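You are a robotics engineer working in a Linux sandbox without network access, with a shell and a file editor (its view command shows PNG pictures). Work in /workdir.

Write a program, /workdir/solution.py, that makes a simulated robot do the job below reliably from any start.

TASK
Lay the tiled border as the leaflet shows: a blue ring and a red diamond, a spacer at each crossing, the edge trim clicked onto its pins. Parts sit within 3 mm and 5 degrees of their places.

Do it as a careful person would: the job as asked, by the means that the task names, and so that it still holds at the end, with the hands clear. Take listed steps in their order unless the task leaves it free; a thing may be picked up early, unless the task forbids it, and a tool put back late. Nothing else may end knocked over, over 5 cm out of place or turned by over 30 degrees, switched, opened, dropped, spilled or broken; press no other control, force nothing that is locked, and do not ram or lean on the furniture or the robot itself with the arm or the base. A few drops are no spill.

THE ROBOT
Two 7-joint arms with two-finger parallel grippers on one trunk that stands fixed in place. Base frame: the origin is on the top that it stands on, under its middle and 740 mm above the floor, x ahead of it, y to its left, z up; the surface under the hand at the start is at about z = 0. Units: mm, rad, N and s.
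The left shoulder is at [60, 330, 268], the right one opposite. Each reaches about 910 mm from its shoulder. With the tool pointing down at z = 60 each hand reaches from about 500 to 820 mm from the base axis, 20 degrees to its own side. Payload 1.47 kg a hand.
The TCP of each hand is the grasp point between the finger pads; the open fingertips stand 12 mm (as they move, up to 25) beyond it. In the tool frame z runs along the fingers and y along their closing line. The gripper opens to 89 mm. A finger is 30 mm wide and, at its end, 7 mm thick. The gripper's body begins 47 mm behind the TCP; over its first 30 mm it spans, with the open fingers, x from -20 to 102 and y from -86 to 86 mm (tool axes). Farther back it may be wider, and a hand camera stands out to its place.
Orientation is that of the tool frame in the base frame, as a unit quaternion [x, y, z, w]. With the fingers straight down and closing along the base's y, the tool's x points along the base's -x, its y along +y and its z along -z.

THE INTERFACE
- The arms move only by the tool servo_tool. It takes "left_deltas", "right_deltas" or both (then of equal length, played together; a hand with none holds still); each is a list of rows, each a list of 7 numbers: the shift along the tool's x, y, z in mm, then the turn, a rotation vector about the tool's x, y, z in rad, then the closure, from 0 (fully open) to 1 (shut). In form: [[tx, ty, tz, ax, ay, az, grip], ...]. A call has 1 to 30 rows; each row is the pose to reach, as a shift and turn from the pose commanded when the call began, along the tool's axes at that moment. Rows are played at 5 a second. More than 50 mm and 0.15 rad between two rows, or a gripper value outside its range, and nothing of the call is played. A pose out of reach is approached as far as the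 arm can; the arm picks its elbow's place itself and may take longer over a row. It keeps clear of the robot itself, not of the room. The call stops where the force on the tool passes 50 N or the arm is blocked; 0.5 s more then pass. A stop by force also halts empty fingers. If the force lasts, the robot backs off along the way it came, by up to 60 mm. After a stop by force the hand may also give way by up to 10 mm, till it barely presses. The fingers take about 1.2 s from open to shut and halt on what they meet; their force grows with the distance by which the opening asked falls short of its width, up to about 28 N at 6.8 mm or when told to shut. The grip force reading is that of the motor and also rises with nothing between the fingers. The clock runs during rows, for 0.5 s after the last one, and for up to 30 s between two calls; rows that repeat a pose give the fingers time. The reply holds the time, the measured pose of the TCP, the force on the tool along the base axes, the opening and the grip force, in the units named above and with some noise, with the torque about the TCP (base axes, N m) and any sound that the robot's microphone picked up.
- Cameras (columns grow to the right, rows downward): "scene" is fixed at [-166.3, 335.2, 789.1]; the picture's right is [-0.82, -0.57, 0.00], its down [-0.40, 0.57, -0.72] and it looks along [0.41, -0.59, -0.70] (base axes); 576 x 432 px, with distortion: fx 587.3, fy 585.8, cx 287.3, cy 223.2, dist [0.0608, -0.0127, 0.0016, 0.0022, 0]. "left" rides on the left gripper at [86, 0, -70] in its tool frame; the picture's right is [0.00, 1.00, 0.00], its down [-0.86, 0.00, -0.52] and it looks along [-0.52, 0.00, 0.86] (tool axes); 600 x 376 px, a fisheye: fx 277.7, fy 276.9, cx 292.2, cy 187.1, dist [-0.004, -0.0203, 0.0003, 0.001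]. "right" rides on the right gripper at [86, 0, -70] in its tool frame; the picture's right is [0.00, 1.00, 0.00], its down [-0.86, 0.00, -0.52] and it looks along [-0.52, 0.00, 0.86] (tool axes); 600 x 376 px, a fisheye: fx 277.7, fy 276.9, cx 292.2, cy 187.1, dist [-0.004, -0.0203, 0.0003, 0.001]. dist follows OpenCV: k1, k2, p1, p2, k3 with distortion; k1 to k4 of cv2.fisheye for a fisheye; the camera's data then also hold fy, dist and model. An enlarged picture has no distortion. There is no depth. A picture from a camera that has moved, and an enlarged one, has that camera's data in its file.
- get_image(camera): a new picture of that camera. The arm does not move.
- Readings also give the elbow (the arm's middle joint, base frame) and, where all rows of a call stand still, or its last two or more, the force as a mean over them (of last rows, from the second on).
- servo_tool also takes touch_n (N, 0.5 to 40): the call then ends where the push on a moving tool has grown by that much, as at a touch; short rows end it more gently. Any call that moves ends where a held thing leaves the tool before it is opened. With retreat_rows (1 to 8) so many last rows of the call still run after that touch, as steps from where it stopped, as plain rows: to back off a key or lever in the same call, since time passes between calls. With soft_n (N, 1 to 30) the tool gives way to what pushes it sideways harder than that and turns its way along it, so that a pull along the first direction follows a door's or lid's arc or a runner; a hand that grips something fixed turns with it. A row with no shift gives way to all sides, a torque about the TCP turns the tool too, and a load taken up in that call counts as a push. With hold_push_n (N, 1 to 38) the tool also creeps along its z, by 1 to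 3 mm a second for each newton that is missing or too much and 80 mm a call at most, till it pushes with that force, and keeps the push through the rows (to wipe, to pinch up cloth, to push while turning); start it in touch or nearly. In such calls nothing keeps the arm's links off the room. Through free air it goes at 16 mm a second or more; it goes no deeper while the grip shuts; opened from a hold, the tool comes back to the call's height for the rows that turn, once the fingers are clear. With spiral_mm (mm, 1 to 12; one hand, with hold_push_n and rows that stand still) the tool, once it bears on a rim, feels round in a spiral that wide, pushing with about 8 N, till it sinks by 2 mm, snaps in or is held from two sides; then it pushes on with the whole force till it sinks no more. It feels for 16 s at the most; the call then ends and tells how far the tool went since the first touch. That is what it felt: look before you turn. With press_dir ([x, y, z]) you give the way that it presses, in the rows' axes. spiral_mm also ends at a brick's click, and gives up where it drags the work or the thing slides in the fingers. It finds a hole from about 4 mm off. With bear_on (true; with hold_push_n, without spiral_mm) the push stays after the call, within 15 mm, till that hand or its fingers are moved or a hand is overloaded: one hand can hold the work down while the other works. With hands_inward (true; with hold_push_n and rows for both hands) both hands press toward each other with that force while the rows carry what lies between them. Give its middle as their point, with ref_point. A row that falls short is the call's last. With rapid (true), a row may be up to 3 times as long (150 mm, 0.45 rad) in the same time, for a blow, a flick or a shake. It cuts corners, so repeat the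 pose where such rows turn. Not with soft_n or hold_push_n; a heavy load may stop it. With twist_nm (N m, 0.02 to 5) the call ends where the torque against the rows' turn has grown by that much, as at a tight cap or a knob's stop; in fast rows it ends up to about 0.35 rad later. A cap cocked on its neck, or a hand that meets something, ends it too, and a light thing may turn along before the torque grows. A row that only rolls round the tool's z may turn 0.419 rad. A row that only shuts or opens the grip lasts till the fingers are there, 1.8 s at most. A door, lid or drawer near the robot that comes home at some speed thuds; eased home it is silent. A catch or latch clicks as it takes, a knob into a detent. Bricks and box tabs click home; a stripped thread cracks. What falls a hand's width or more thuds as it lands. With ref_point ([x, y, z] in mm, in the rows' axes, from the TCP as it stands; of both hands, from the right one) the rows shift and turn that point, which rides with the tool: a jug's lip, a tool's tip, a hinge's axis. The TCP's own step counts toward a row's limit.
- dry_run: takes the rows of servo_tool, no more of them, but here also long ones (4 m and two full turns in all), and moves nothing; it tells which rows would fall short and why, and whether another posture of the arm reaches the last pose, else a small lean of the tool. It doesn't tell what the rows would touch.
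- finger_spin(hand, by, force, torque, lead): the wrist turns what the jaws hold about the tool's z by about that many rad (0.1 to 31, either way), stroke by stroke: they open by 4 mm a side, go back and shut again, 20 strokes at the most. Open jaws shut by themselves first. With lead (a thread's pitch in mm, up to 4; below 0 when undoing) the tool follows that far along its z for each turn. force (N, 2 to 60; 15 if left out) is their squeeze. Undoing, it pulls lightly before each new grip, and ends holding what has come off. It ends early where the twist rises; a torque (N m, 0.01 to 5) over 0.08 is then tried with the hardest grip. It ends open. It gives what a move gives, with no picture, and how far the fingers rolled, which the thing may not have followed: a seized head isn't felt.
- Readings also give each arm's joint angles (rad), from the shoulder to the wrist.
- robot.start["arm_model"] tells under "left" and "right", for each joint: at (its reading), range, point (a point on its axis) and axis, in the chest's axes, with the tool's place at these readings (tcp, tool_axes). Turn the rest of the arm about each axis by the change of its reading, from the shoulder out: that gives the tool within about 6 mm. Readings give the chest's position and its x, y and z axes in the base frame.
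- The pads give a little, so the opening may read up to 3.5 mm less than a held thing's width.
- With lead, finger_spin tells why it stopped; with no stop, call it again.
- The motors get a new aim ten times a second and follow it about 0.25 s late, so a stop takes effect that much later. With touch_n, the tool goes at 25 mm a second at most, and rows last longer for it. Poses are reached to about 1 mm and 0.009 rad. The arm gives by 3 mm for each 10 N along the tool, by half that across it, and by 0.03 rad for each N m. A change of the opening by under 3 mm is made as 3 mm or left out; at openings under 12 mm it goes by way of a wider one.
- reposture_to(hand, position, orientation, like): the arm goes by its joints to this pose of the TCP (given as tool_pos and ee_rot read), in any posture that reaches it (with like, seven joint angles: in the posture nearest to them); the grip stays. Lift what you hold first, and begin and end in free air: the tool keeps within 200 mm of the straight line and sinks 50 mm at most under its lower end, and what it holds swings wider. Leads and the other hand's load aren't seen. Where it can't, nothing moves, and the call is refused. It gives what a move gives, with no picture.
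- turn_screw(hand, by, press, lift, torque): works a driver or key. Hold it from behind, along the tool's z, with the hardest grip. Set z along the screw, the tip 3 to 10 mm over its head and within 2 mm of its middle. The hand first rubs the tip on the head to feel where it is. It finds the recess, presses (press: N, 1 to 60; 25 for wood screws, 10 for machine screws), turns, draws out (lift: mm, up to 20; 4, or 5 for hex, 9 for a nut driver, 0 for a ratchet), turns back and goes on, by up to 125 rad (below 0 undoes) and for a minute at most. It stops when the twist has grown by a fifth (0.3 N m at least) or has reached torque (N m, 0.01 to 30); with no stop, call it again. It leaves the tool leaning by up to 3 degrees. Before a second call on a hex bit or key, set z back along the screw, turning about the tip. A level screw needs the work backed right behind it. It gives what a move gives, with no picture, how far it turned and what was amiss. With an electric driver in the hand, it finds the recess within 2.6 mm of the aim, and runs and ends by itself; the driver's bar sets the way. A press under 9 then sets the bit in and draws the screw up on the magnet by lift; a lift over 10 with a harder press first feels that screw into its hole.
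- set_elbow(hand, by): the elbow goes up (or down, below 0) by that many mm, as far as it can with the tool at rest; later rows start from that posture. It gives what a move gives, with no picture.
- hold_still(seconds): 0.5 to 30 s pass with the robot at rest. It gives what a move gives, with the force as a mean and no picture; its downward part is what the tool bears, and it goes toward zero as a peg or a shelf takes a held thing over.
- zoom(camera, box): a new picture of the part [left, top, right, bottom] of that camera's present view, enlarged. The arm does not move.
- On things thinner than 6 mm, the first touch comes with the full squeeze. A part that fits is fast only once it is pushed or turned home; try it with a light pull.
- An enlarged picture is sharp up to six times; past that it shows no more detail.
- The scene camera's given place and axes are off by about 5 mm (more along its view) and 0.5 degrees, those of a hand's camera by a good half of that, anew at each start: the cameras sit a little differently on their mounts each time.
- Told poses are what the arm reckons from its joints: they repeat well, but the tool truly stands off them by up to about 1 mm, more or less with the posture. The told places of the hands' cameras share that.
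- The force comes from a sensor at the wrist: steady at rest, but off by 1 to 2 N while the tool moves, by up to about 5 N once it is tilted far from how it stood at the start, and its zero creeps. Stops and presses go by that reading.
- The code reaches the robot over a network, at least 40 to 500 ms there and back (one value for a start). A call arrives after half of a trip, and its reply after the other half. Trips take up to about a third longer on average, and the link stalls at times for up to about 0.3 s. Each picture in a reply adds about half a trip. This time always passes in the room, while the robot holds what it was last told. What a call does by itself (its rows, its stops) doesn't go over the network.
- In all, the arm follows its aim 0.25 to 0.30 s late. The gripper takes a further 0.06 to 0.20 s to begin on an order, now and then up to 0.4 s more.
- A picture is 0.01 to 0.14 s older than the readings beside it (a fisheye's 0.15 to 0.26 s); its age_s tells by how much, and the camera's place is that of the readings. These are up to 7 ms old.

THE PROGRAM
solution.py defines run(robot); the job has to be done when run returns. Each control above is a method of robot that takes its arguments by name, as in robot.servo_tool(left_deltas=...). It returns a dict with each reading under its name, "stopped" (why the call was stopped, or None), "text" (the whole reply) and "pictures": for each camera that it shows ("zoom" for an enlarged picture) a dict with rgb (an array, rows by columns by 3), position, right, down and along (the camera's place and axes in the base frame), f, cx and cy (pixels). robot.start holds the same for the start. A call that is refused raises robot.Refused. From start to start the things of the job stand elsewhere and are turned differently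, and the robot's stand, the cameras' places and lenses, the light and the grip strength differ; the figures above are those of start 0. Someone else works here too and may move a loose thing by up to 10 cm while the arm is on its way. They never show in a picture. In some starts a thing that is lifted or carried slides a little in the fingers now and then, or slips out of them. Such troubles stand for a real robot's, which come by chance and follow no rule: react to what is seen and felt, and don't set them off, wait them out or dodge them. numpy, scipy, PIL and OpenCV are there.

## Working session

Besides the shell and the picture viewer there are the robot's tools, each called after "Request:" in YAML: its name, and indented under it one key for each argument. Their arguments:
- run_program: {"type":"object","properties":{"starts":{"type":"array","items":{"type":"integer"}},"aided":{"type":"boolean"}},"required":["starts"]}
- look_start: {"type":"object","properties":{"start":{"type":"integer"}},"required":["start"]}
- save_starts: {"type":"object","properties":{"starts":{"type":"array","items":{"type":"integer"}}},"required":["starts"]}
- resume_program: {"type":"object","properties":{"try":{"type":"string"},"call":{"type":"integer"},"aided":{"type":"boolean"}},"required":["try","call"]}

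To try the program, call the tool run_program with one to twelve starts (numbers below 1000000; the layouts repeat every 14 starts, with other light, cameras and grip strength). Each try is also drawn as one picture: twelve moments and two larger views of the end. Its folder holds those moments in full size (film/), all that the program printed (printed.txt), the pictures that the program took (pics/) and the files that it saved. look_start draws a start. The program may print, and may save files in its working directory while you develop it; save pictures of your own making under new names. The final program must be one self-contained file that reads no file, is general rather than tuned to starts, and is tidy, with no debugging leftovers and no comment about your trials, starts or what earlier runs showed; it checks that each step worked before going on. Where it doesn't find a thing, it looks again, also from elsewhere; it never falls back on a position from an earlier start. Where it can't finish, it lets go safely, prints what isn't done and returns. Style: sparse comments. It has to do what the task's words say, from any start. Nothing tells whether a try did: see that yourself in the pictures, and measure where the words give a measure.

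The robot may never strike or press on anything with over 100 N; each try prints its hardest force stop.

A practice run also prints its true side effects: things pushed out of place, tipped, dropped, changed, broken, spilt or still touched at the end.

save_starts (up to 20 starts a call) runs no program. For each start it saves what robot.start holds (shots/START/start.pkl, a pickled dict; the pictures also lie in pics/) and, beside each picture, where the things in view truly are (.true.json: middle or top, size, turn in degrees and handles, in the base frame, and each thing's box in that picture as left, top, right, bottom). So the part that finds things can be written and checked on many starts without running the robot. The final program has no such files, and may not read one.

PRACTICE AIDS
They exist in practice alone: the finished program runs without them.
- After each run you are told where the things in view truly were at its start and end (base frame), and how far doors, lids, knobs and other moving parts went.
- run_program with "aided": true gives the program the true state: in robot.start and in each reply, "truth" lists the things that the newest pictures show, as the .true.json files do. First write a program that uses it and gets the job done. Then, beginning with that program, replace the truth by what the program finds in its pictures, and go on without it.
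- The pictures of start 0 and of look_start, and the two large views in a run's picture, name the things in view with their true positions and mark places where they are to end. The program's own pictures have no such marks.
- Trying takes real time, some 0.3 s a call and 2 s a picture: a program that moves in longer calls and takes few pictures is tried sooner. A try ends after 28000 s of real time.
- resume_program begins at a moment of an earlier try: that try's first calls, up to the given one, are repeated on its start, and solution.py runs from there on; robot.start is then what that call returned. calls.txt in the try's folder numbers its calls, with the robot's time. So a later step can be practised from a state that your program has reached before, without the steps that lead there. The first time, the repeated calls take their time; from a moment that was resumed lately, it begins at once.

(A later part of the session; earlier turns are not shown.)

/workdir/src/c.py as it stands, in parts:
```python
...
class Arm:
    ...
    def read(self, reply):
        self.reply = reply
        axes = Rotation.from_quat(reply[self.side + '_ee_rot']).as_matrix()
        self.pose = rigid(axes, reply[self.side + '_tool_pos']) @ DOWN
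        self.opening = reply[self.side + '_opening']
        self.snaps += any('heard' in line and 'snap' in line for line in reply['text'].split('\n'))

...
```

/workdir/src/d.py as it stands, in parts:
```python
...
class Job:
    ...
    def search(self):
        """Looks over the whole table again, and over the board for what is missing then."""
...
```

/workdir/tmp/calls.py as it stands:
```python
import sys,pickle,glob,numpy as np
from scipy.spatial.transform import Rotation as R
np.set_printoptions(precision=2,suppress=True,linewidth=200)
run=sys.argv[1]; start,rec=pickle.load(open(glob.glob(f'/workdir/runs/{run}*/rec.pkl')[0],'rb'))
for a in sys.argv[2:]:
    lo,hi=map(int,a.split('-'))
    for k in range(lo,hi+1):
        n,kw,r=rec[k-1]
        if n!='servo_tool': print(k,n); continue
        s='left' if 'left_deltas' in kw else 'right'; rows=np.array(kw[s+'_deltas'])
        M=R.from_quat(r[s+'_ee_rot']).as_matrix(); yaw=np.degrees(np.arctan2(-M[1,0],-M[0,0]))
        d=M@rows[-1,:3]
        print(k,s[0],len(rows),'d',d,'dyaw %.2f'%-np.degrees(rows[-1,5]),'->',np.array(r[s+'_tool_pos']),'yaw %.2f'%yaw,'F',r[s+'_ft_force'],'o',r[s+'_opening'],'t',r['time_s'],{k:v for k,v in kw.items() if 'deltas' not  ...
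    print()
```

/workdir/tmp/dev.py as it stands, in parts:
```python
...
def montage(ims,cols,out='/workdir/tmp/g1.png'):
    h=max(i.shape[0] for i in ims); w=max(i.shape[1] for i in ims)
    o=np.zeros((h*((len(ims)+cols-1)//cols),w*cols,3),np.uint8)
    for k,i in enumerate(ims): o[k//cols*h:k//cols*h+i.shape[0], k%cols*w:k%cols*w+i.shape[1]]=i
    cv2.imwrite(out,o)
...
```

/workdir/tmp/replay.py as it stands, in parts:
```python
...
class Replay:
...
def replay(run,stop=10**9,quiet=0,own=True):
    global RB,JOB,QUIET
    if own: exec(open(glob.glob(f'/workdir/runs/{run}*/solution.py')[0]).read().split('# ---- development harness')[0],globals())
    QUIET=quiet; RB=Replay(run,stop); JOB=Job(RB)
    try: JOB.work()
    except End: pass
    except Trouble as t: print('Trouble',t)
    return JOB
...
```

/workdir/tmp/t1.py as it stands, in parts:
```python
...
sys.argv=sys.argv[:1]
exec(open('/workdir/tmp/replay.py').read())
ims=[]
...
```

View /workdir/tmp/g1.png

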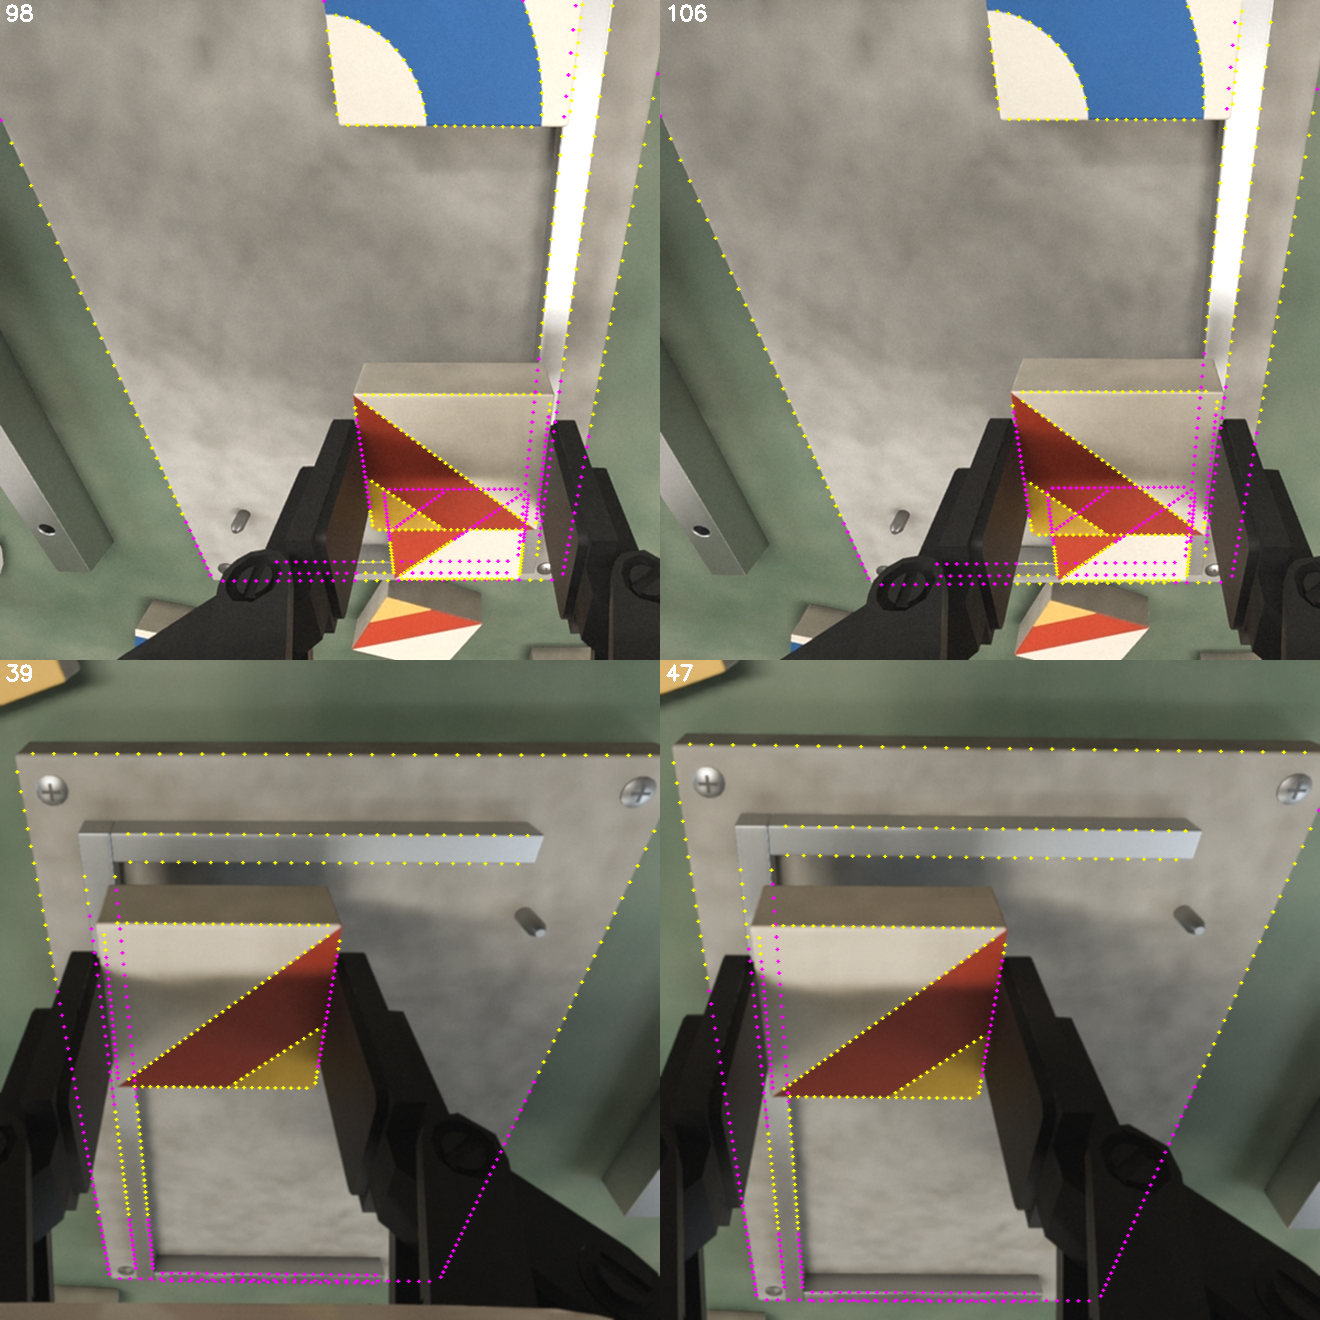

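```bash
cd /workdir && for r in 016_start29 016_start30 016_start31 016_start32 017_start33 017_start34 017_start35 017_start36 017_start40 017_start41; do echo == $r; sed -n '/plan .* trim .*-> trim/,$p' runs/$r/log.txt | grep -E "held|down|  trim \[|touch|inspect trim" | cut -c1-130; done; echo; grep -h "held" runs/01[67]*/log.txt | python3 -c "
import sys,re
import numpy as np
R=[]
for l in sys.stdin:
    m=re.search(r'\] (\S+) slid \[(\S+) (\S+) (\S+) y(\S+) l(\S+)\]',l)
    if m: R.append([float(x) for x in m.groups()])
R=np.array(R); print(len(R)); print(np.percentile(R,[0,1,5,50,95,99,100],axis=0).round(2))"
```

```text
== 016_start29
330   held [-58.58 -1.78 46.88 y0.40 l0.5] 0.95 slid [0.63 -0.32 -0.92 y0.28 l0.2]
334   down 5.1 of 6.1
337   trim [-0.12 -0.03 11.61 y0.18 l0.5] 0.69
== 016_start30
297   held [-58.68 -0.73 46.97 y0.36 l0.4] 0.94 slid [0.90 -0.16 -0.91 y-0.11 l0.5]
301   down 5.3 of 6.2
304   trim [-0.22 -0.76 0.20 y0.05 l0.4] 0.83
317   inspect trim [-0.73 -0.11 -0.25 y0.07 l1.2] 0.95
== 016_start31
320   held [-58.40 3.37 47.25 y0.47 l0.2] 0.97 slid [2.77 -0.21 0.02 y-0.10 l0.1]
324   down 4.5 of 5.5
327   trim [-0.50 0.70 1.23 y-0.08 l0.1] 1.00
342   inspect trim [-0.81 0.31 0.06 y-0.09 l0.0] 0.95
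== 016_start32
296   held [-60.40 -0.35 47.07 y0.15 l0.4] 0.97 slid [0.78 -0.64 -0.47 y0.10 l0.3]
300   down 6.7 of 6.2
303   trim [-0.57 -0.27 0.17 y-0.25 l0.4] 0.93
315   inspect trim [-0.68 0.32 0.01 y-0.10 l0.3] 0.91
== 017_start33
386   held [-58.16 0.83 48.21 y0.47 l0.7] 0.98 slid [1.10 0.35 -1.02 y0.05 l0.7]
390   down 3.8 of 5.6
392   held [-60.20 0.05 46.35 y-0.02 l0.5] 0.97 slid [0.07 0.11 0.01 y0.06 l0.1]
397   down 5.4 of 7.2
400   trim [-1.21 0.55 3.83 y-0.29 l0.7] 0.93
405   touch 4.8
416   touch 0.1
429   inspect trim [-0.64 -0.01 -0.17 y0.16 l0.4] 0.94
== 017_start34
311   held [-58.92 1.88 47.07 y-0.11 l0.4] 0.91 slid [0.08 -0.23 -0.55 y-0.32 l0.1]
315   down 4.9 of 6.7
319   trim [-1.09 0.77 7.47 y0.03 l0.1] 0.89
331   inspect trim [-1.30 0.61 4.03 y0.19 l2.1] 1.00
342   inspect trim [-1.24 0.61 4.09 y0.23 l2.2] 1.00
353   inspect trim [-1.22 0.63 3.99 y0.24 l2.1] 1.00
388   held [-59.27 0.25 47.40 y-0.31 l0.7] 0.97 slid [1.21 0.07 -0.32 y-0.19 l0.3]
392   down 6.4 of 6.3
395   trim [-0.64 0.27 0.66 y-0.03 l0.1] 0.99
400   touch 1.5
408   inspect trim [-0.70 0.43 -0.02 y0.04 l0.4] 1.00
== 017_start35
307   held [-60.06 -0.96 46.52 y-0.26 l0.1] 0.94 slid [-0.04 1.63 -0.96 y0.23 l0.4]
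311   down 4.8 of 7.2
314   trim [0.46 0.47 3.07 y0.70 l1.0] 0.74
319   touch 6.2
402   held [-59.68 -0.76 47.28 y0.31 l0.3] 0.85 slid [0.50 1.29 -0.51 y0.15 l0.4]
406   down 4.5 of 6.0
409   trim [-1.16 -0.40 0.89 y0.15 l0.2] 0.96
414   touch 1.2
422   inspect trim [-1.41 -0.27 0.42 y-0.05 l0.3] 0.97
== 017_start36
294   held [-60.17 -1.96 47.45 y0.33 l0.5] 0.97 slid [3.15 -0.97 -0.54 y0.08 l0.2]
298   down 5.4 of 6.3
301   trim [-0.87 -0.40 1.22 y-0.01 l0.1] 0.99
306   touch 1.8
314   inspect trim [-0.88 0.03 0.03 y0.13 l0.1] 0.98
== 017_start40
347   held [-59.02 -1.10 46.97 y0.37 l0.1] 0.90 slid [1.07 -0.63 -0.73 y-0.03 l0.2]
351   down 5.6 of 6.2
354   trim [-0.51 -0.62 1.89 y0.05 l0.6] 0.88
359   touch 4.6
368   inspect trim [-0.71 0.05 -0.27 y-0.01 l0.6] 0.93
== 017_start41
280   held [-57.10 -0.37 47.73 y-0.19 l0.9] 0.96 slid [1.07 0.76 -1.47 y-0.14 l0.8]
284   down 4.9 of 5.9
287   trim [-1.23 0.47 1.56 y0.02 l0.4] 0.73
292   touch 5.1
332   inspect trim [-0.97 -0.08 1.14 y0.12 l0.1] 0.95
337   touch 1.9
346   inspect trim [-0.76 0.17 -0.09 y0.08 l0.4] 0.89

281
[[ 0.76 -3.53 -1.88 -3.88 -0.9   0.  ]
 [ 0.78 -1.86 -1.63 -2.84 -0.7   0.  ]
 [ 0.82 -1.14 -1.13 -1.38 -0.5   0.1 ]
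 [ 0.97  0.07 -0.08 -0.26 -0.05  0.3 ]
 [ 1.    1.82  1.    0.78  0.3   1.4 ]
 [ 1.    2.79  1.52  1.16  0.5   2.1 ]
 [ 1.    3.15  1.87  1.45  0.74  5.5 ]]
```

```bash
cd /workdir && grep -E "held" runs/01[67]*/log.txt | python3 -c "
import sys,re
for l in sys.stdin:
    m=re.search(r'\] (\S+) slid \[(\S+) (\S+) (\S+) y(\S+) l(\S+)\]',l)
    if m:
        s,x,y,z,yaw,le=[float(x) for x in m.groups()]
        if abs(x)>2.5 or abs(z)>2.2 or le>4 or s<.7: print(l.strip()[5:].replace('/log.txt',''))"
```

```text
016_start29: 39   held [28.33 -77.79 47.34 y89.90 l0.5] 0.98 slid [2.75 -0.48 -0.58 y-0.02 l0.7]
016_start29:114   held [27.43 -26.27 45.72 y-179.41 l1.0] 0.89 slid [-1.10 -0.05 -2.43 y0.39 l0.7]
016_start31:320   held [-58.40 3.37 47.25 y0.47 l0.2] 0.97 slid [2.77 -0.21 0.02 y-0.10 l0.1]
017_start33:154   held [-30.68 80.14 45.20 y-89.65 l2.0] 0.77 slid [-3.53 -0.31 -3.88 y0.11 l2.5]
017_start33:173   held [-28.33 -79.03 45.03 y0.14 l3.4] 0.99 slid [0.70 -0.88 -2.25 y-0.01 l3.5]
017_start34: 60   held [26.70 -77.31 47.29 y89.73 l0.6] 0.97 slid [2.60 0.18 -1.10 y-0.21 l0.4]
017_start36:113   held [-29.93 79.34 47.03 y-89.69 l0.2] 0.97 slid [2.73 -0.05 -1.11 y-0.03 l0.3]
017_start36:294   held [-60.17 -1.96 47.45 y0.33 l0.5] 0.97 slid [3.15 -0.97 -0.54 y0.08 l0.2]
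017_start37: 39   held [25.90 -79.05 45.66 y89.37 l1.2] 0.89 slid [0.76 -0.25 -2.79 y-0.75 l1.4]
017_start37:242   held [-26.59 -81.54 45.66 y0.10 l5.5] 0.90 slid [0.20 0.65 -1.66 y-0.35 l5.5]
017_start38: 79   held [27.31 -30.10 47.44 y-179.76 l0.1] 0.92 slid [2.88 0.16 -0.80 y0.20 l0.2]
017_start38:100   held [27.53 22.74 47.71 y90.44 l0.3] 0.88 slid [2.90 0.36 -0.62 y0.16 l0.2]
017_start39: 98   held [26.17 -29.01 45.34 y-179.76 l0.7] 0.86 slid [1.82 0.29 -3.03 y0.16 l0.7]
017_start40:212   held [-36.40 -27.86 44.16 y-90.41 l1.8] 0.84 slid [1.52 -0.43 -3.28 y-0.53 l1.5]
```

```bash
cd /workdir && cat > tmp/t3.py <<'E'
import sys,pickle,glob,numpy as np
np.set_printoptions(precision=2,suppress=True,linewidth=200)
for run,k in (('016_start29',334),('016_start30',301),('016_start31',324),('016_start32',300),('017_start33',390),('017_start33',397),('017_start34',315),('017_start34',392),('017_start35',311),('017_start35',406),('017_start36',298),('017_start40',351),('017_start41',284)):
    start,rec=pickle.load(open(glob.glob(f'/workdir/runs/{run}*/rec.pkl')[0],'rb'))
    print(run,end=' ')
    for j in (k-1,k,k+1):
        n,kw,r=rec[j-1]; s='left' if 'left_deltas' in kw else 'right'
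        print(r[s+'_tool_pos'],r[s+'_ft_force'],*([r[s+'_wrist_torque']] if j==k else []),'S' if r['stopped'] else '',end=' | ')
    print()
print(rec[283][2]['text'])
E
python3 tmp/t3.py
```

```text
016_start29 [247.1, -178.3, 60.6] [-0.5, -0.1, -0.9]  | [247.3, -178.4, 55.7] [-0.4, -0.1, 0.2] [-0.03, -0.03, -0.01] S | [247.3, -178.5, 55.7] [-0.2, 0.1, -0.4]  | 
016_start30 [246.1, -180.3, 60.3] [-0.3, 0.0, 0.0]  | [246.2, -180.0, 55.4] [-0.5, -0.2, 2.4] [-0.02, -0.02, -0.02]  | [246.2, -180.0, 54.6] [0.0, -0.3, 0.5]  | 
016_start31 [245.6, -207.7, 60.2] [-0.2, -0.2, -0.3]  | [246.6, -207.6, 55.9] [0.0, 0.6, 0.0] [-0.05, 0.05, -0.01] S | [246.7, -207.6, 55.9] [0.3, 0.0, -0.2]  | 
016_start32 [295.8, -211.3, 59.8] [0.0, 0.1, -0.2]  | [296.0, -211.2, 53.9] [0.1, 0.1, -0.3] [0.01, -0.01, 0.01]  | [296.0, -211.2, 53.9] [0.0, 0.1, 0.4]  | 
017_start33 [245.4, -161.6, 59.4] [-0.2, 0.3, -0.7]  | [245.8, -162.0, 55.6] [-0.8, 1.1, 2.7] [0.14, -0.05, -0.03]  | [244.3, -161.8, 66.4] [-0.1, 0.3, -0.7]  | 
017_start33 [246.5, -162.0, 61.5] [-0.1, 0.4, -0.6]  | [246.1, -162.3, 55.9] [-0.2, 0.3, 0.1] [0.02, 0.01, -0.01] S | [246.1, -162.3, 55.9] [-0.2, 0.2, 0.2]  | 
017_start34 [246.6, -329.8, 59.7] [-0.4, -0.3, -1.0]  | [246.9, -329.8, 55.7] [-0.7, -0.6, 0.1] [0.01, -0.07, 0.01] S | [246.9, -329.8, 55.7] [-0.5, -0.4, -0.3]  | 
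017_start34 [246.2, -396.6, 59.8] [-0.5, -0.3, -1.0]  | [246.0, -396.6, 53.8] [-0.2, -0.2, -0.8] [-0.01, -0.03, -0.01]  | [246.1, -396.6, 53.9] [-0.3, -0.4, -0.3]  | 
017_start35 [296.3, -229.7, 61.0] [0.1, 0.4, -1.0]  | [297.2, -229.8, 56.3] [0.0, 0.4, 0.0] [-0.17, 0.12, -0.07] S | [297.2, -229.8, 56.3] [0.5, 0.4, -0.6]  | 
017_start35 [297.0, -253.9, 60.0] [-0.1, -0.1, -0.5]  | [296.6, -254.2, 55.9] [0.4, 0.3, -0.2] [-0.12, 0.14, -0.05] S | [296.6, -254.2, 55.9] [0.7, 0.4, -0.3]  | 
017_start36 [295.9, -328.1, 59.6] [-0.8, 0.6, -1.8]  | [296.5, -328.2, 54.8] [-0.5, 0.1, -0.8] [-0.07, -0.04, 0.07] S | [296.5, -328.2, 54.8] [-0.2, 0.4, -0.9]  | 
017_start40 [245.9, -328.6, 60.7] [-0.2, -0.2, -1.7]  | [246.0, -328.3, 55.1] [0.0, -0.1, -0.7] [0.05, -0.02, -0.01] S | [246.0, -328.3, 55.1] [-0.1, -0.2, -0.9]  | 
017_start41 [296.0, -211.3, 60.4] [0.2, -0.5, -0.4]  | [296.1, -211.4, 55.0] [0.1, -0.2, 1.0] [-0.11, 0.02, 0.0]  | [295.9, -211.0, 54.1] [-0.2, -0.4, 0.4]  | 
time_s: 431.4
left_tool_pos: [319.5, 250.0, 330.0]
left_ee_rot: [0.708, -0.707, 0.001, -0.001]
left_ft_force: [-0.6, 0.3, -0.2]
left_wrist_torque: [-0.04, -0.09, 0.01]
left_opening: 88.8
left_grip_force: 0.1
left_joint angles: [-2.62, 0.724, 2.993, 2.354, -0.099, 1.504, -1.152]
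left_elbow: [-70.9, 414.1, 521.9]
right_tool_pos: [296.1, -211.4, 55.0]
right_ee_rot: [0.705, 0.709, -0.001, -0.001]
right_ft_force: [0.1, -0.2, 1.0]
right_wrist_torque: [-0.11, 0.02, 0.0]
right_opening: 14.0
right_grip_force: 27.8
right_joint angles: [1.649, -1.169, -1.384, 2.845, -1.271, 1.243, -0.234]
right_elbow: [132.1, -590.9, 391.3]
right joints allow a turn about the tool's z of: [4.712, -2.793]
chest position: [0.1, 0.0, 267.9]
chest axes: [[1.0, 0.0, 0.0], [0.0, 1.0, 0.0], [0.0, 0.0, 1.0]]
```

```bash
cd /workdir && python3 - <<'E'
import sys
sys.argv=sys.argv[:1]
exec(open('/workdir/tmp/replay.py').read())
ims=[]
for rn,ks in (('017_start33',(400,)),('017_start34',(319,)),('017_start35',(314,)),('017_start41',(287,)),('017_start40',(354,)),('017_start36',(301,))):
    rec=Replay(rn).rec
    for k in ks:
        im=np.clip(cv2.imdecode(list(rec[k-1][2]['pictures'].values())[0]['rgb'],1)[:,:,::-1]*1.2,0,255).astype(np.uint8).copy(); cv2.putText(im,rn[-2:]+':'+str(k),(5,20),0,.7,(255,255,255),2); ims.append(im)
montage(ims,3)
E
```

```text
(no output)
```

View /workdir/tmp/g1.png

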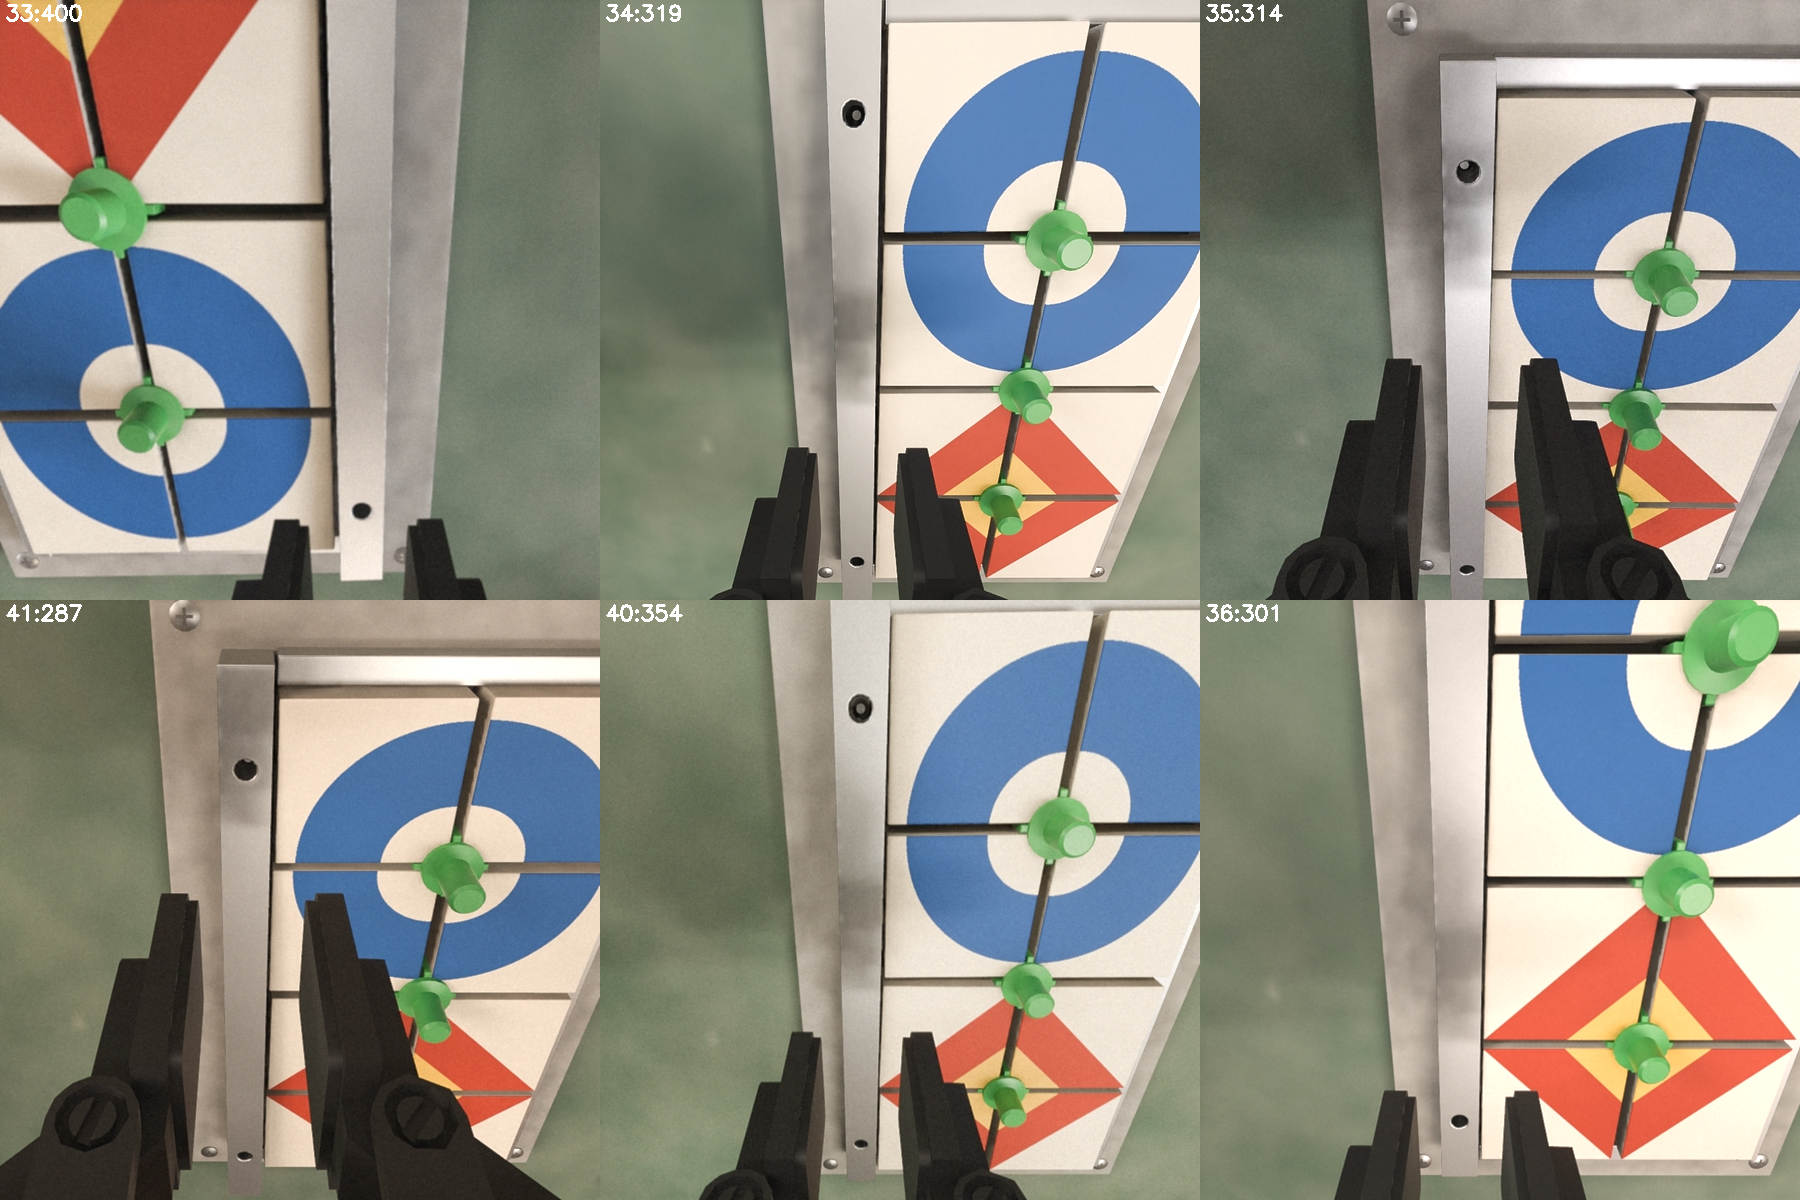

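```bash
cd /workdir && awk '$1>=125 && $1<=148' runs/017_start38/log.txt | grep -v study | cut -c1-220; python3 tmp/calls.py 017_start38 146-148 | cut -c1-150;  python3 - <<'E'
import pickle
s,rec=pickle.load(open('/workdir/runs/017_start38/rec.pkl','rb'))
print('\n'.join(l for l in rec[147][2]['text'].split('\n') if 'elbow' in l or 'joint ang' in l or 'tool_pos' in l))
E
echo; awk '$1>=330 && $1<=436' runs/017_start37/log.txt | grep -v study | cut -c1-200 | awk '{k=$2 $3; if ($2=="dry") {n++; if (n%4!=1) next}; print}' | head -50
```

```text
125   tile (1, 3) off [0.35 0.08] -0.19 0.96
125     slits (1, 3) 2.87
128 plan left red [412.94 46.31 16.00 y-79.68 l0.0] pick [412.94 46.31 33.14 y-79.68 l0.0] -> (1, 0) [278.70 -311.24 28.00 y0.11 l0.0]
131   elbow left [ 13. 113.] [110.9, 249.9, 550.0]
132   spot red [412.82 47.59 16.00 y-79.46 l0.0] 0.90 moved 1.3
135   grip 50.0 27.4
140   held [-26.62 -81.66 47.34 y-0.17 l0.6] 0.90 slid [-0.47 0.30 -0.98 y-0.38 l0.3]
142   down 20.7 of 19.3
143   held [-28.36 -79.44 27.99 y-0.11 l0.2] 0.86 slid [-1.23 -0.01 1.45 y0.03 l0.3]
147    moved? [26.86 -80.06 28.00 y89.96 l0.0] [26.76 -80.38 28.00 y89.98 l0.0] 0.87 0.81
147   tile (1, 0) off [ 0.09 -0.39] 0.09 0.83
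147     slits (1, 0) 3.7
148   cut left [279.00 -313.10 140.70 y0.11 l0.2] aim [348.76 210.34 313.00 y81.03 l0.0] [-0.2, 0.0, -0.2] left hand out of reach, approached as far as the arm can: row 2 (row 2: the arm would meet the other arm; short b
148 TROUBLE the left arm was stopped on its way 
146 l 4 d [-1.06 -2.41 53.29] dyaw -0.00 -> [ 279.1 -312.    97.9] yaw 0.11 F [0.1, -0.1, 0.2] o 56.4 t 271.1 {} 
147 zoom
148 l 20 d [ 72.04 520.94 215.9 ] dyaw 80.74 -> [ 279.  -313.1  140.7] yaw 0.11 F [-0.2, 0.0, -0.2] o 56.4 t 272.8 {} 

left_tool_pos: [279.0, -313.1, 140.7]
left_joint angles: [-1.597, -0.922, 2.567, 1.026, 0.464, 1.311, -2.096]
left_elbow: [95.0, 71.0, 410.1]
right_tool_pos: [219.6, -599.5, 281.1]
right_joint angles: [-1.037, -0.571, 0.002, 2.407, -0.003, 1.304, 0.534]
right_elbow: [2.0, -232.0, 543.1]

332 dry right 11 right hand would fall short: row 3, 4, 5, 6, 7, 8, 9, 10, 11 (row 3: the arm would meet the robot's body; short by 70.0 mm and 0.0 rad; another posture of the arm reaches the last pos
336 dry right 8 right hand would fall short: row 5, 6, 7, 8 (row 5: the arm would meet the robot's body; short by 47.0 mm and 0.0 rad; another posture of the arm reaches the last pose)
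338 plan right blue [210.00 -471.43 16.00 y-146.84 l0.0] pick [212.51 -475.28 28.66 y123.16 l11.5] -> None [210.00 -471.43 16.00 y-146.84 l0.0]
340   elbow right [-165.  -425.9] [-142.9, -391.0, 477.0]
341   spot blue [210.61 -472.02 16.00 y-147.04 l0.0] 1.00 moved 0.8
344   grip 50.0 26.9
353 dry right 11 right hand would fall short: row 2, 3, 4, 5, 6, 7, 8, 9, 10, 11 (row 2: the arm would meet the robot's body; short by 6.0 mm and 0.07 rad; another posture of the arm reaches the last 
357 plan right blue [210.00 -471.43 16.00 y-146.84 l0.0] pick [212.51 -475.28 28.66 y123.16 l11.5] -> None [210.00 -471.43 16.00 y-146.84 l0.0]
359   elbow right [-166.  -426.1] [-143.0, -390.9, 477.1]
360   spot blue [209.99 -471.33 16.00 y-147.27 l0.0] 1.00 moved 0.1
363   grip 50.0 27.4
370 dry right 11 right hand would fall short: row 3, 4, 5, 6, 7, 8, 9, 10, 11 (row 3: the arm would meet the robot's body; short by 70.0 mm and 0.0 rad; another posture of the arm reaches the last pos
374 dry right 8 right hand would fall short: row 5, 6, 7, 8 (row 5: the arm would meet the robot's body; short by 47.0 mm and 0.0 rad; another posture of the arm reaches the last pose)
376 plan right blue [210.00 -471.43 16.00 y-146.84 l0.0] pick [212.51 -475.28 28.66 y123.16 l11.5] -> None [210.00 -471.43 16.00 y-146.84 l0.0]
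378   elbow right [-163.9 -423.9] [-143.1, -391.2, 476.9]
379   spot blue [210.29 -471.37 16.00 y-146.94 l0.0] 1.00 moved 0.3
382   grip 50.0 27.1
391 dry right 11 right hand would fall short: row 2, 3, 4, 5, 6, 7, 8, 9, 10, 11 (row 2: the arm would meet the robot's body; short by 6.0 mm and 0.087 rad; another posture of the arm reaches the last
395 plan right blue [210.00 -471.43 16.00 y-146.84 l0.0] pick [212.51 -475.28 28.66 y123.16 l11.5] -> None [210.00 -471.43 16.00 y-146.84 l0.0]
397   elbow right [-167.  -424.2] [-145.1, -391.1, 475.0]
398   spot blue [209.26 -471.82 16.00 y-146.73 l0.0] 1.00 moved 0.8
401   grip 50.0 27.4
408 dry right 11 right hand would fall short: row 3, 4, 5, 6, 7, 8, 9, 10, 11 (row 3: the arm would meet the robot's body; short by 70.0 mm and 0.0 rad; another posture of the arm reaches the last pos
412 dry right 8 right hand would fall short: row 5, 6, 7, 8 (row 5: the arm would meet the robot's body; short by 47.0 mm and 0.0 rad; another posture of the arm reaches the last pose)
414 plan right blue [210.00 -471.43 16.00 y-146.84 l0.0] pick [212.51 -475.28 28.66 y123.16 l11.5] -> None [210.00 -471.43 16.00 y-146.84 l0.0]
416   elbow right [-166.1 -425.9] [-143.8, -392.0, 475.9]
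417   spot blue [210.18 -471.21 16.00 y-147.14 l0.0] 1.00 moved 0.3
420   grip 50.0 27.1
429 dry right 11 right hand would fall short: row 2, 3, 4, 5, 6, 7, 8, 9, 10, 11 (row 2: the arm would meet the robot's body; short by 6.0 mm and 0.087 rad; another posture of the arm reaches the last
433 dry right 8 right hand would fall short: row 3, 4, 5, 6, 7, 8 (row 3: the arm would meet the robot's body; short by 0.0 mm and 0.052 rad; another posture of the arm reaches the last pose)
434 TROUBLE a part is out of reach 
```

```bash
cd /workdir && awk '$1>=262 && $1<=331' runs/017_start37/log.txt | grep -v study | cut -c1-250 | head -24; awk '$1>=455 && $1<=466' runs/017_start37/log.txt | cut -c1-250| head -8; cat tmp/js.py; python3 - <<'E'
import pickle,numpy as np
s,rec=pickle.load(open('/workdir/runs/017_start37/rec.pkl','rb'))
for side in ('left','right'):
    m=s['arm_model'][side]
    print(side, {k:v for k,v in m.items() if k!='joints'})
    for j in m['joints']: print(j)
for k in (300,320,340,344,352,454):
    r=rec[k-1][2]
    if 'right_joint angles' in r: print(k,r['right_tool_pos'],r['right_joint angles'],r['right_elbow'])
E
```

```text
263   down 20.2 of 18.7
264   held [-34.97 -25.32 27.99 y-90.63 l0.7] 0.96 slid [-0.91 0.26 0.76 y-0.66 l0.2]
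271    moved? [27.05 26.52 28.00 y89.87 l0.0] [27.07 26.33 28.00 y89.85 l0.0] 0.82 0.82
271    moved? [27.01 -26.38 28.00 y-179.97 l0.0] [26.98 -26.40 28.00 y-180.00 l0.0] 0.82 0.82
271   tile (1, 1) off [-9.73  0.6 ] 0.47 1.00
271     slits (1, 1) 2.17
276    moved? [27.05 26.52 28.00 y89.87 l0.0] [27.09 26.37 28.00 y89.92 l0.0] 0.82 0.82
276    moved? [27.01 -26.38 28.00 y-179.97 l0.0] [27.02 -26.37 28.00 y-179.98 l0.0] 0.83 0.83
276   tile (1, 1) off [ 0.09 -0.5 ] -0.24 1.00
276     slits (1, 1) 2.66
277 dry right 11 right hand would fall short: row 7 (row 7: the arm would meet the robot's body; short by 22.0 mm and 0.0 rad; another posture of the arm reaches the last pose)
278 dry right 9 right hand would fall short: row 5 (row 5: the arm would meet the robot's body; short by 10.0 mm and 0.0 rad; another posture of the arm reaches the last pose)
279 dry right 15 right hand would fall short: row 11 (row 11: the arm would meet the robot's body; short by 10.0 mm and 0.0 rad; another posture of the arm reaches the last pose)
280 plan right blue [189.01 -448.01 16.00 y-146.84 l0.0] pick [193.35 -454.65 29.88 y123.16 l20.1] -> None [210.00 -471.43 16.00 y-146.84 l0.0]
283   elbow right [-157.2 -427. ] [-132.8, -392.1, 486.1]
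284   spot blue [189.27 -448.54 16.00 y-147.05 l0.0] 1.00 moved 0.6
287   grip 50.0 27.3
294 dry right 11 right hand would fall short: row 2, 3, 4, 5, 6, 7, 8, 9, 10, 11 (row 2: the arm would meet the robot's body; short by 2.0 mm and 0.052 rad; another posture of the arm reaches the last pose)
295 dry right 11 right hand would fall short: row 3, 4, 5, 6, 7, 8, 9, 10, 11 (row 3: the arm would meet the robot's body; short by 58.0 mm and 0.0 rad; another posture of the arm reaches the last pose)
296 dry right 11 right hand would fall short: row 2, 3, 4, 5, 6, 7, 8, 9, 10, 11 (row 2: the arm would meet the robot's body; short by 4.0 mm and 0.087 rad; another posture of the arm reaches the last pose)
297 dry right 8 right hand would fall short: row 5, 6, 7, 8 (row 5: the arm would meet the robot's body; short by 70.0 mm and 0.0 rad; another posture of the arm reaches the last pose)
298 dry right 8 right hand would fall short: row 5, 6, 7, 8 (row 5: the arm would meet the robot's body; short by 47.0 mm and 0.0 rad; another posture of the arm reaches the last pose)
299 dry right 8 right hand would fall short: row 3, 5, 6, 7, 8 (row 3: the arm would meet the robot's body; short by 0.0 mm and 0.07 rad; another posture of the arm reaches the last pose)
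300 plan right blue [210.00 -471.43 16.00 y-146.84 l0.0] pick [212.51 -475.28 28.66 y123.16 l11.5] -> None [210.00 -471.43 16.00 y-146.84 l0.0]
455 stock b(210,-472) s(154,54) s(175,-39) s(244,-36) t(156,-281)
458 dry right 13 right hand would fall short: row 4, 5, 6, 7, 8, 9, 10, 11, 12, 13 (row 4: the arm would meet the robot's body; short by 14.0 mm and 0.0 rad; another posture of the arm reaches the last pose)
459 dry right 13 right hand would fall short: row 5, 6, 7, 8, 9, 10, 11, 12, 13 (row 5: the arm would meet the robot's body; short by 58.0 mm and 0.0 rad; another posture of the arm reaches the last pose)
460 dry right 13 right hand would fall short: row 4, 5, 6, 7, 8, 9, 10, 11, 12, 13 (row 4: the arm would meet the robot's body; short by 23.0 mm and 0.0 rad; another posture of the arm reaches the last pose)
461 dry right 10 right hand would fall short: row 5, 6, 7, 8, 9, 10 (row 5: the arm would meet the robot's body; short by 10.0 mm and 0.0 rad; another posture of the arm reaches the last pose)
462 dry right 10 right hand would fall short: row 6, 7, 8, 9, 10 (row 6: the arm would meet the robot's body; short by 51.0 mm and 0.0 rad; another posture of the arm reaches the last pose)
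463 dry right 9 right hand would fall short: row 5, 6, 7, 8, 9 (row 5: the arm would meet the robot's body; short by 47.0 mm and 0.0 rad; another posture of the arm reaches the last pose)
464 dry right 9 right hand would fall short: row 4, 5, 6, 7, 8, 9 (row 4: the arm would meet the robot's body; short by 17.0 mm and 0.0 rad; another posture of the arm reaches the last pose)
exec(open('/workdir/tmp/dev.py').read())
run,side=sys.argv[1:3]
start,rec=pickle.load(open(glob.glob(f'/workdir/runs/{run}*/rec.pkl')[0],'rb'))
class Rb: pass
rb=Rb(); rb.start=start; a=Arm(rb,side); last=a.unfold(a.pose)
for k,(n,kw,r) in enumerate(rec,1):
    if n=='servo_tool' and isinstance(r,dict) and side+'_deltas' in kw:
        a.read(r); u=a.unfold(a.pose)
        if abs(u[3]-last[3])>0.4 or abs(u[1]-last[1])>0.4:
            print(k,'r%.0f b%.0f z%.0f d%.0f'%tuple(u[:4]*(1,57.3,1,57.3)),np.array(r[side+'_joint angles']),r[side+'_elbow']); last=u
left {'at': [0.79116, 0.11135, 0.09233, 1.74655, -0.01082, 1.28421, -2.25584], 'range': [[-3.05433, 3.05433], [-2.02458, 2.05949], [-3.05433, 3.05433], [-0.05236, 3.15905], [-3.05433, 3.05433], [-1.65806, 3.10669], [-3.05433, 3.05433]], 'point': [[60.0, 330.0, 0.0], [60.0, 330.0, 0.0], [82.9, 306.8, 291.2], [116.0, 266.5, 285.4], [338.3, -4.4, 262.9], [338.3, -4.4, 262.9], [386.3, -63.3, 165.9]], 'axis': [[0.0, 0.0, -1.0], [0.7112, 0.703, 0.0], [-0.0782, 0.0791, -0.9938], [0.7726, 0.6348, -0.0103], [-0.6067, 0.7429, 0.2828], [0.7746, 0.6325, 0.0001], [0.0, -0.0002, 1.0]], 'slides': [False, False, False, False, False, False, False], 'tcp': [386.3, -63.2, 16.1], 'tool_axes': [[-1.0, 0.0002, 0.0], [0.0002, 1.0, 0.0002], [0.0, 0.0002, -1.0]]}Traceback (most recent call last):
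  File "<stdin>", line 6, in <module>
KeyError: 'joints'
```

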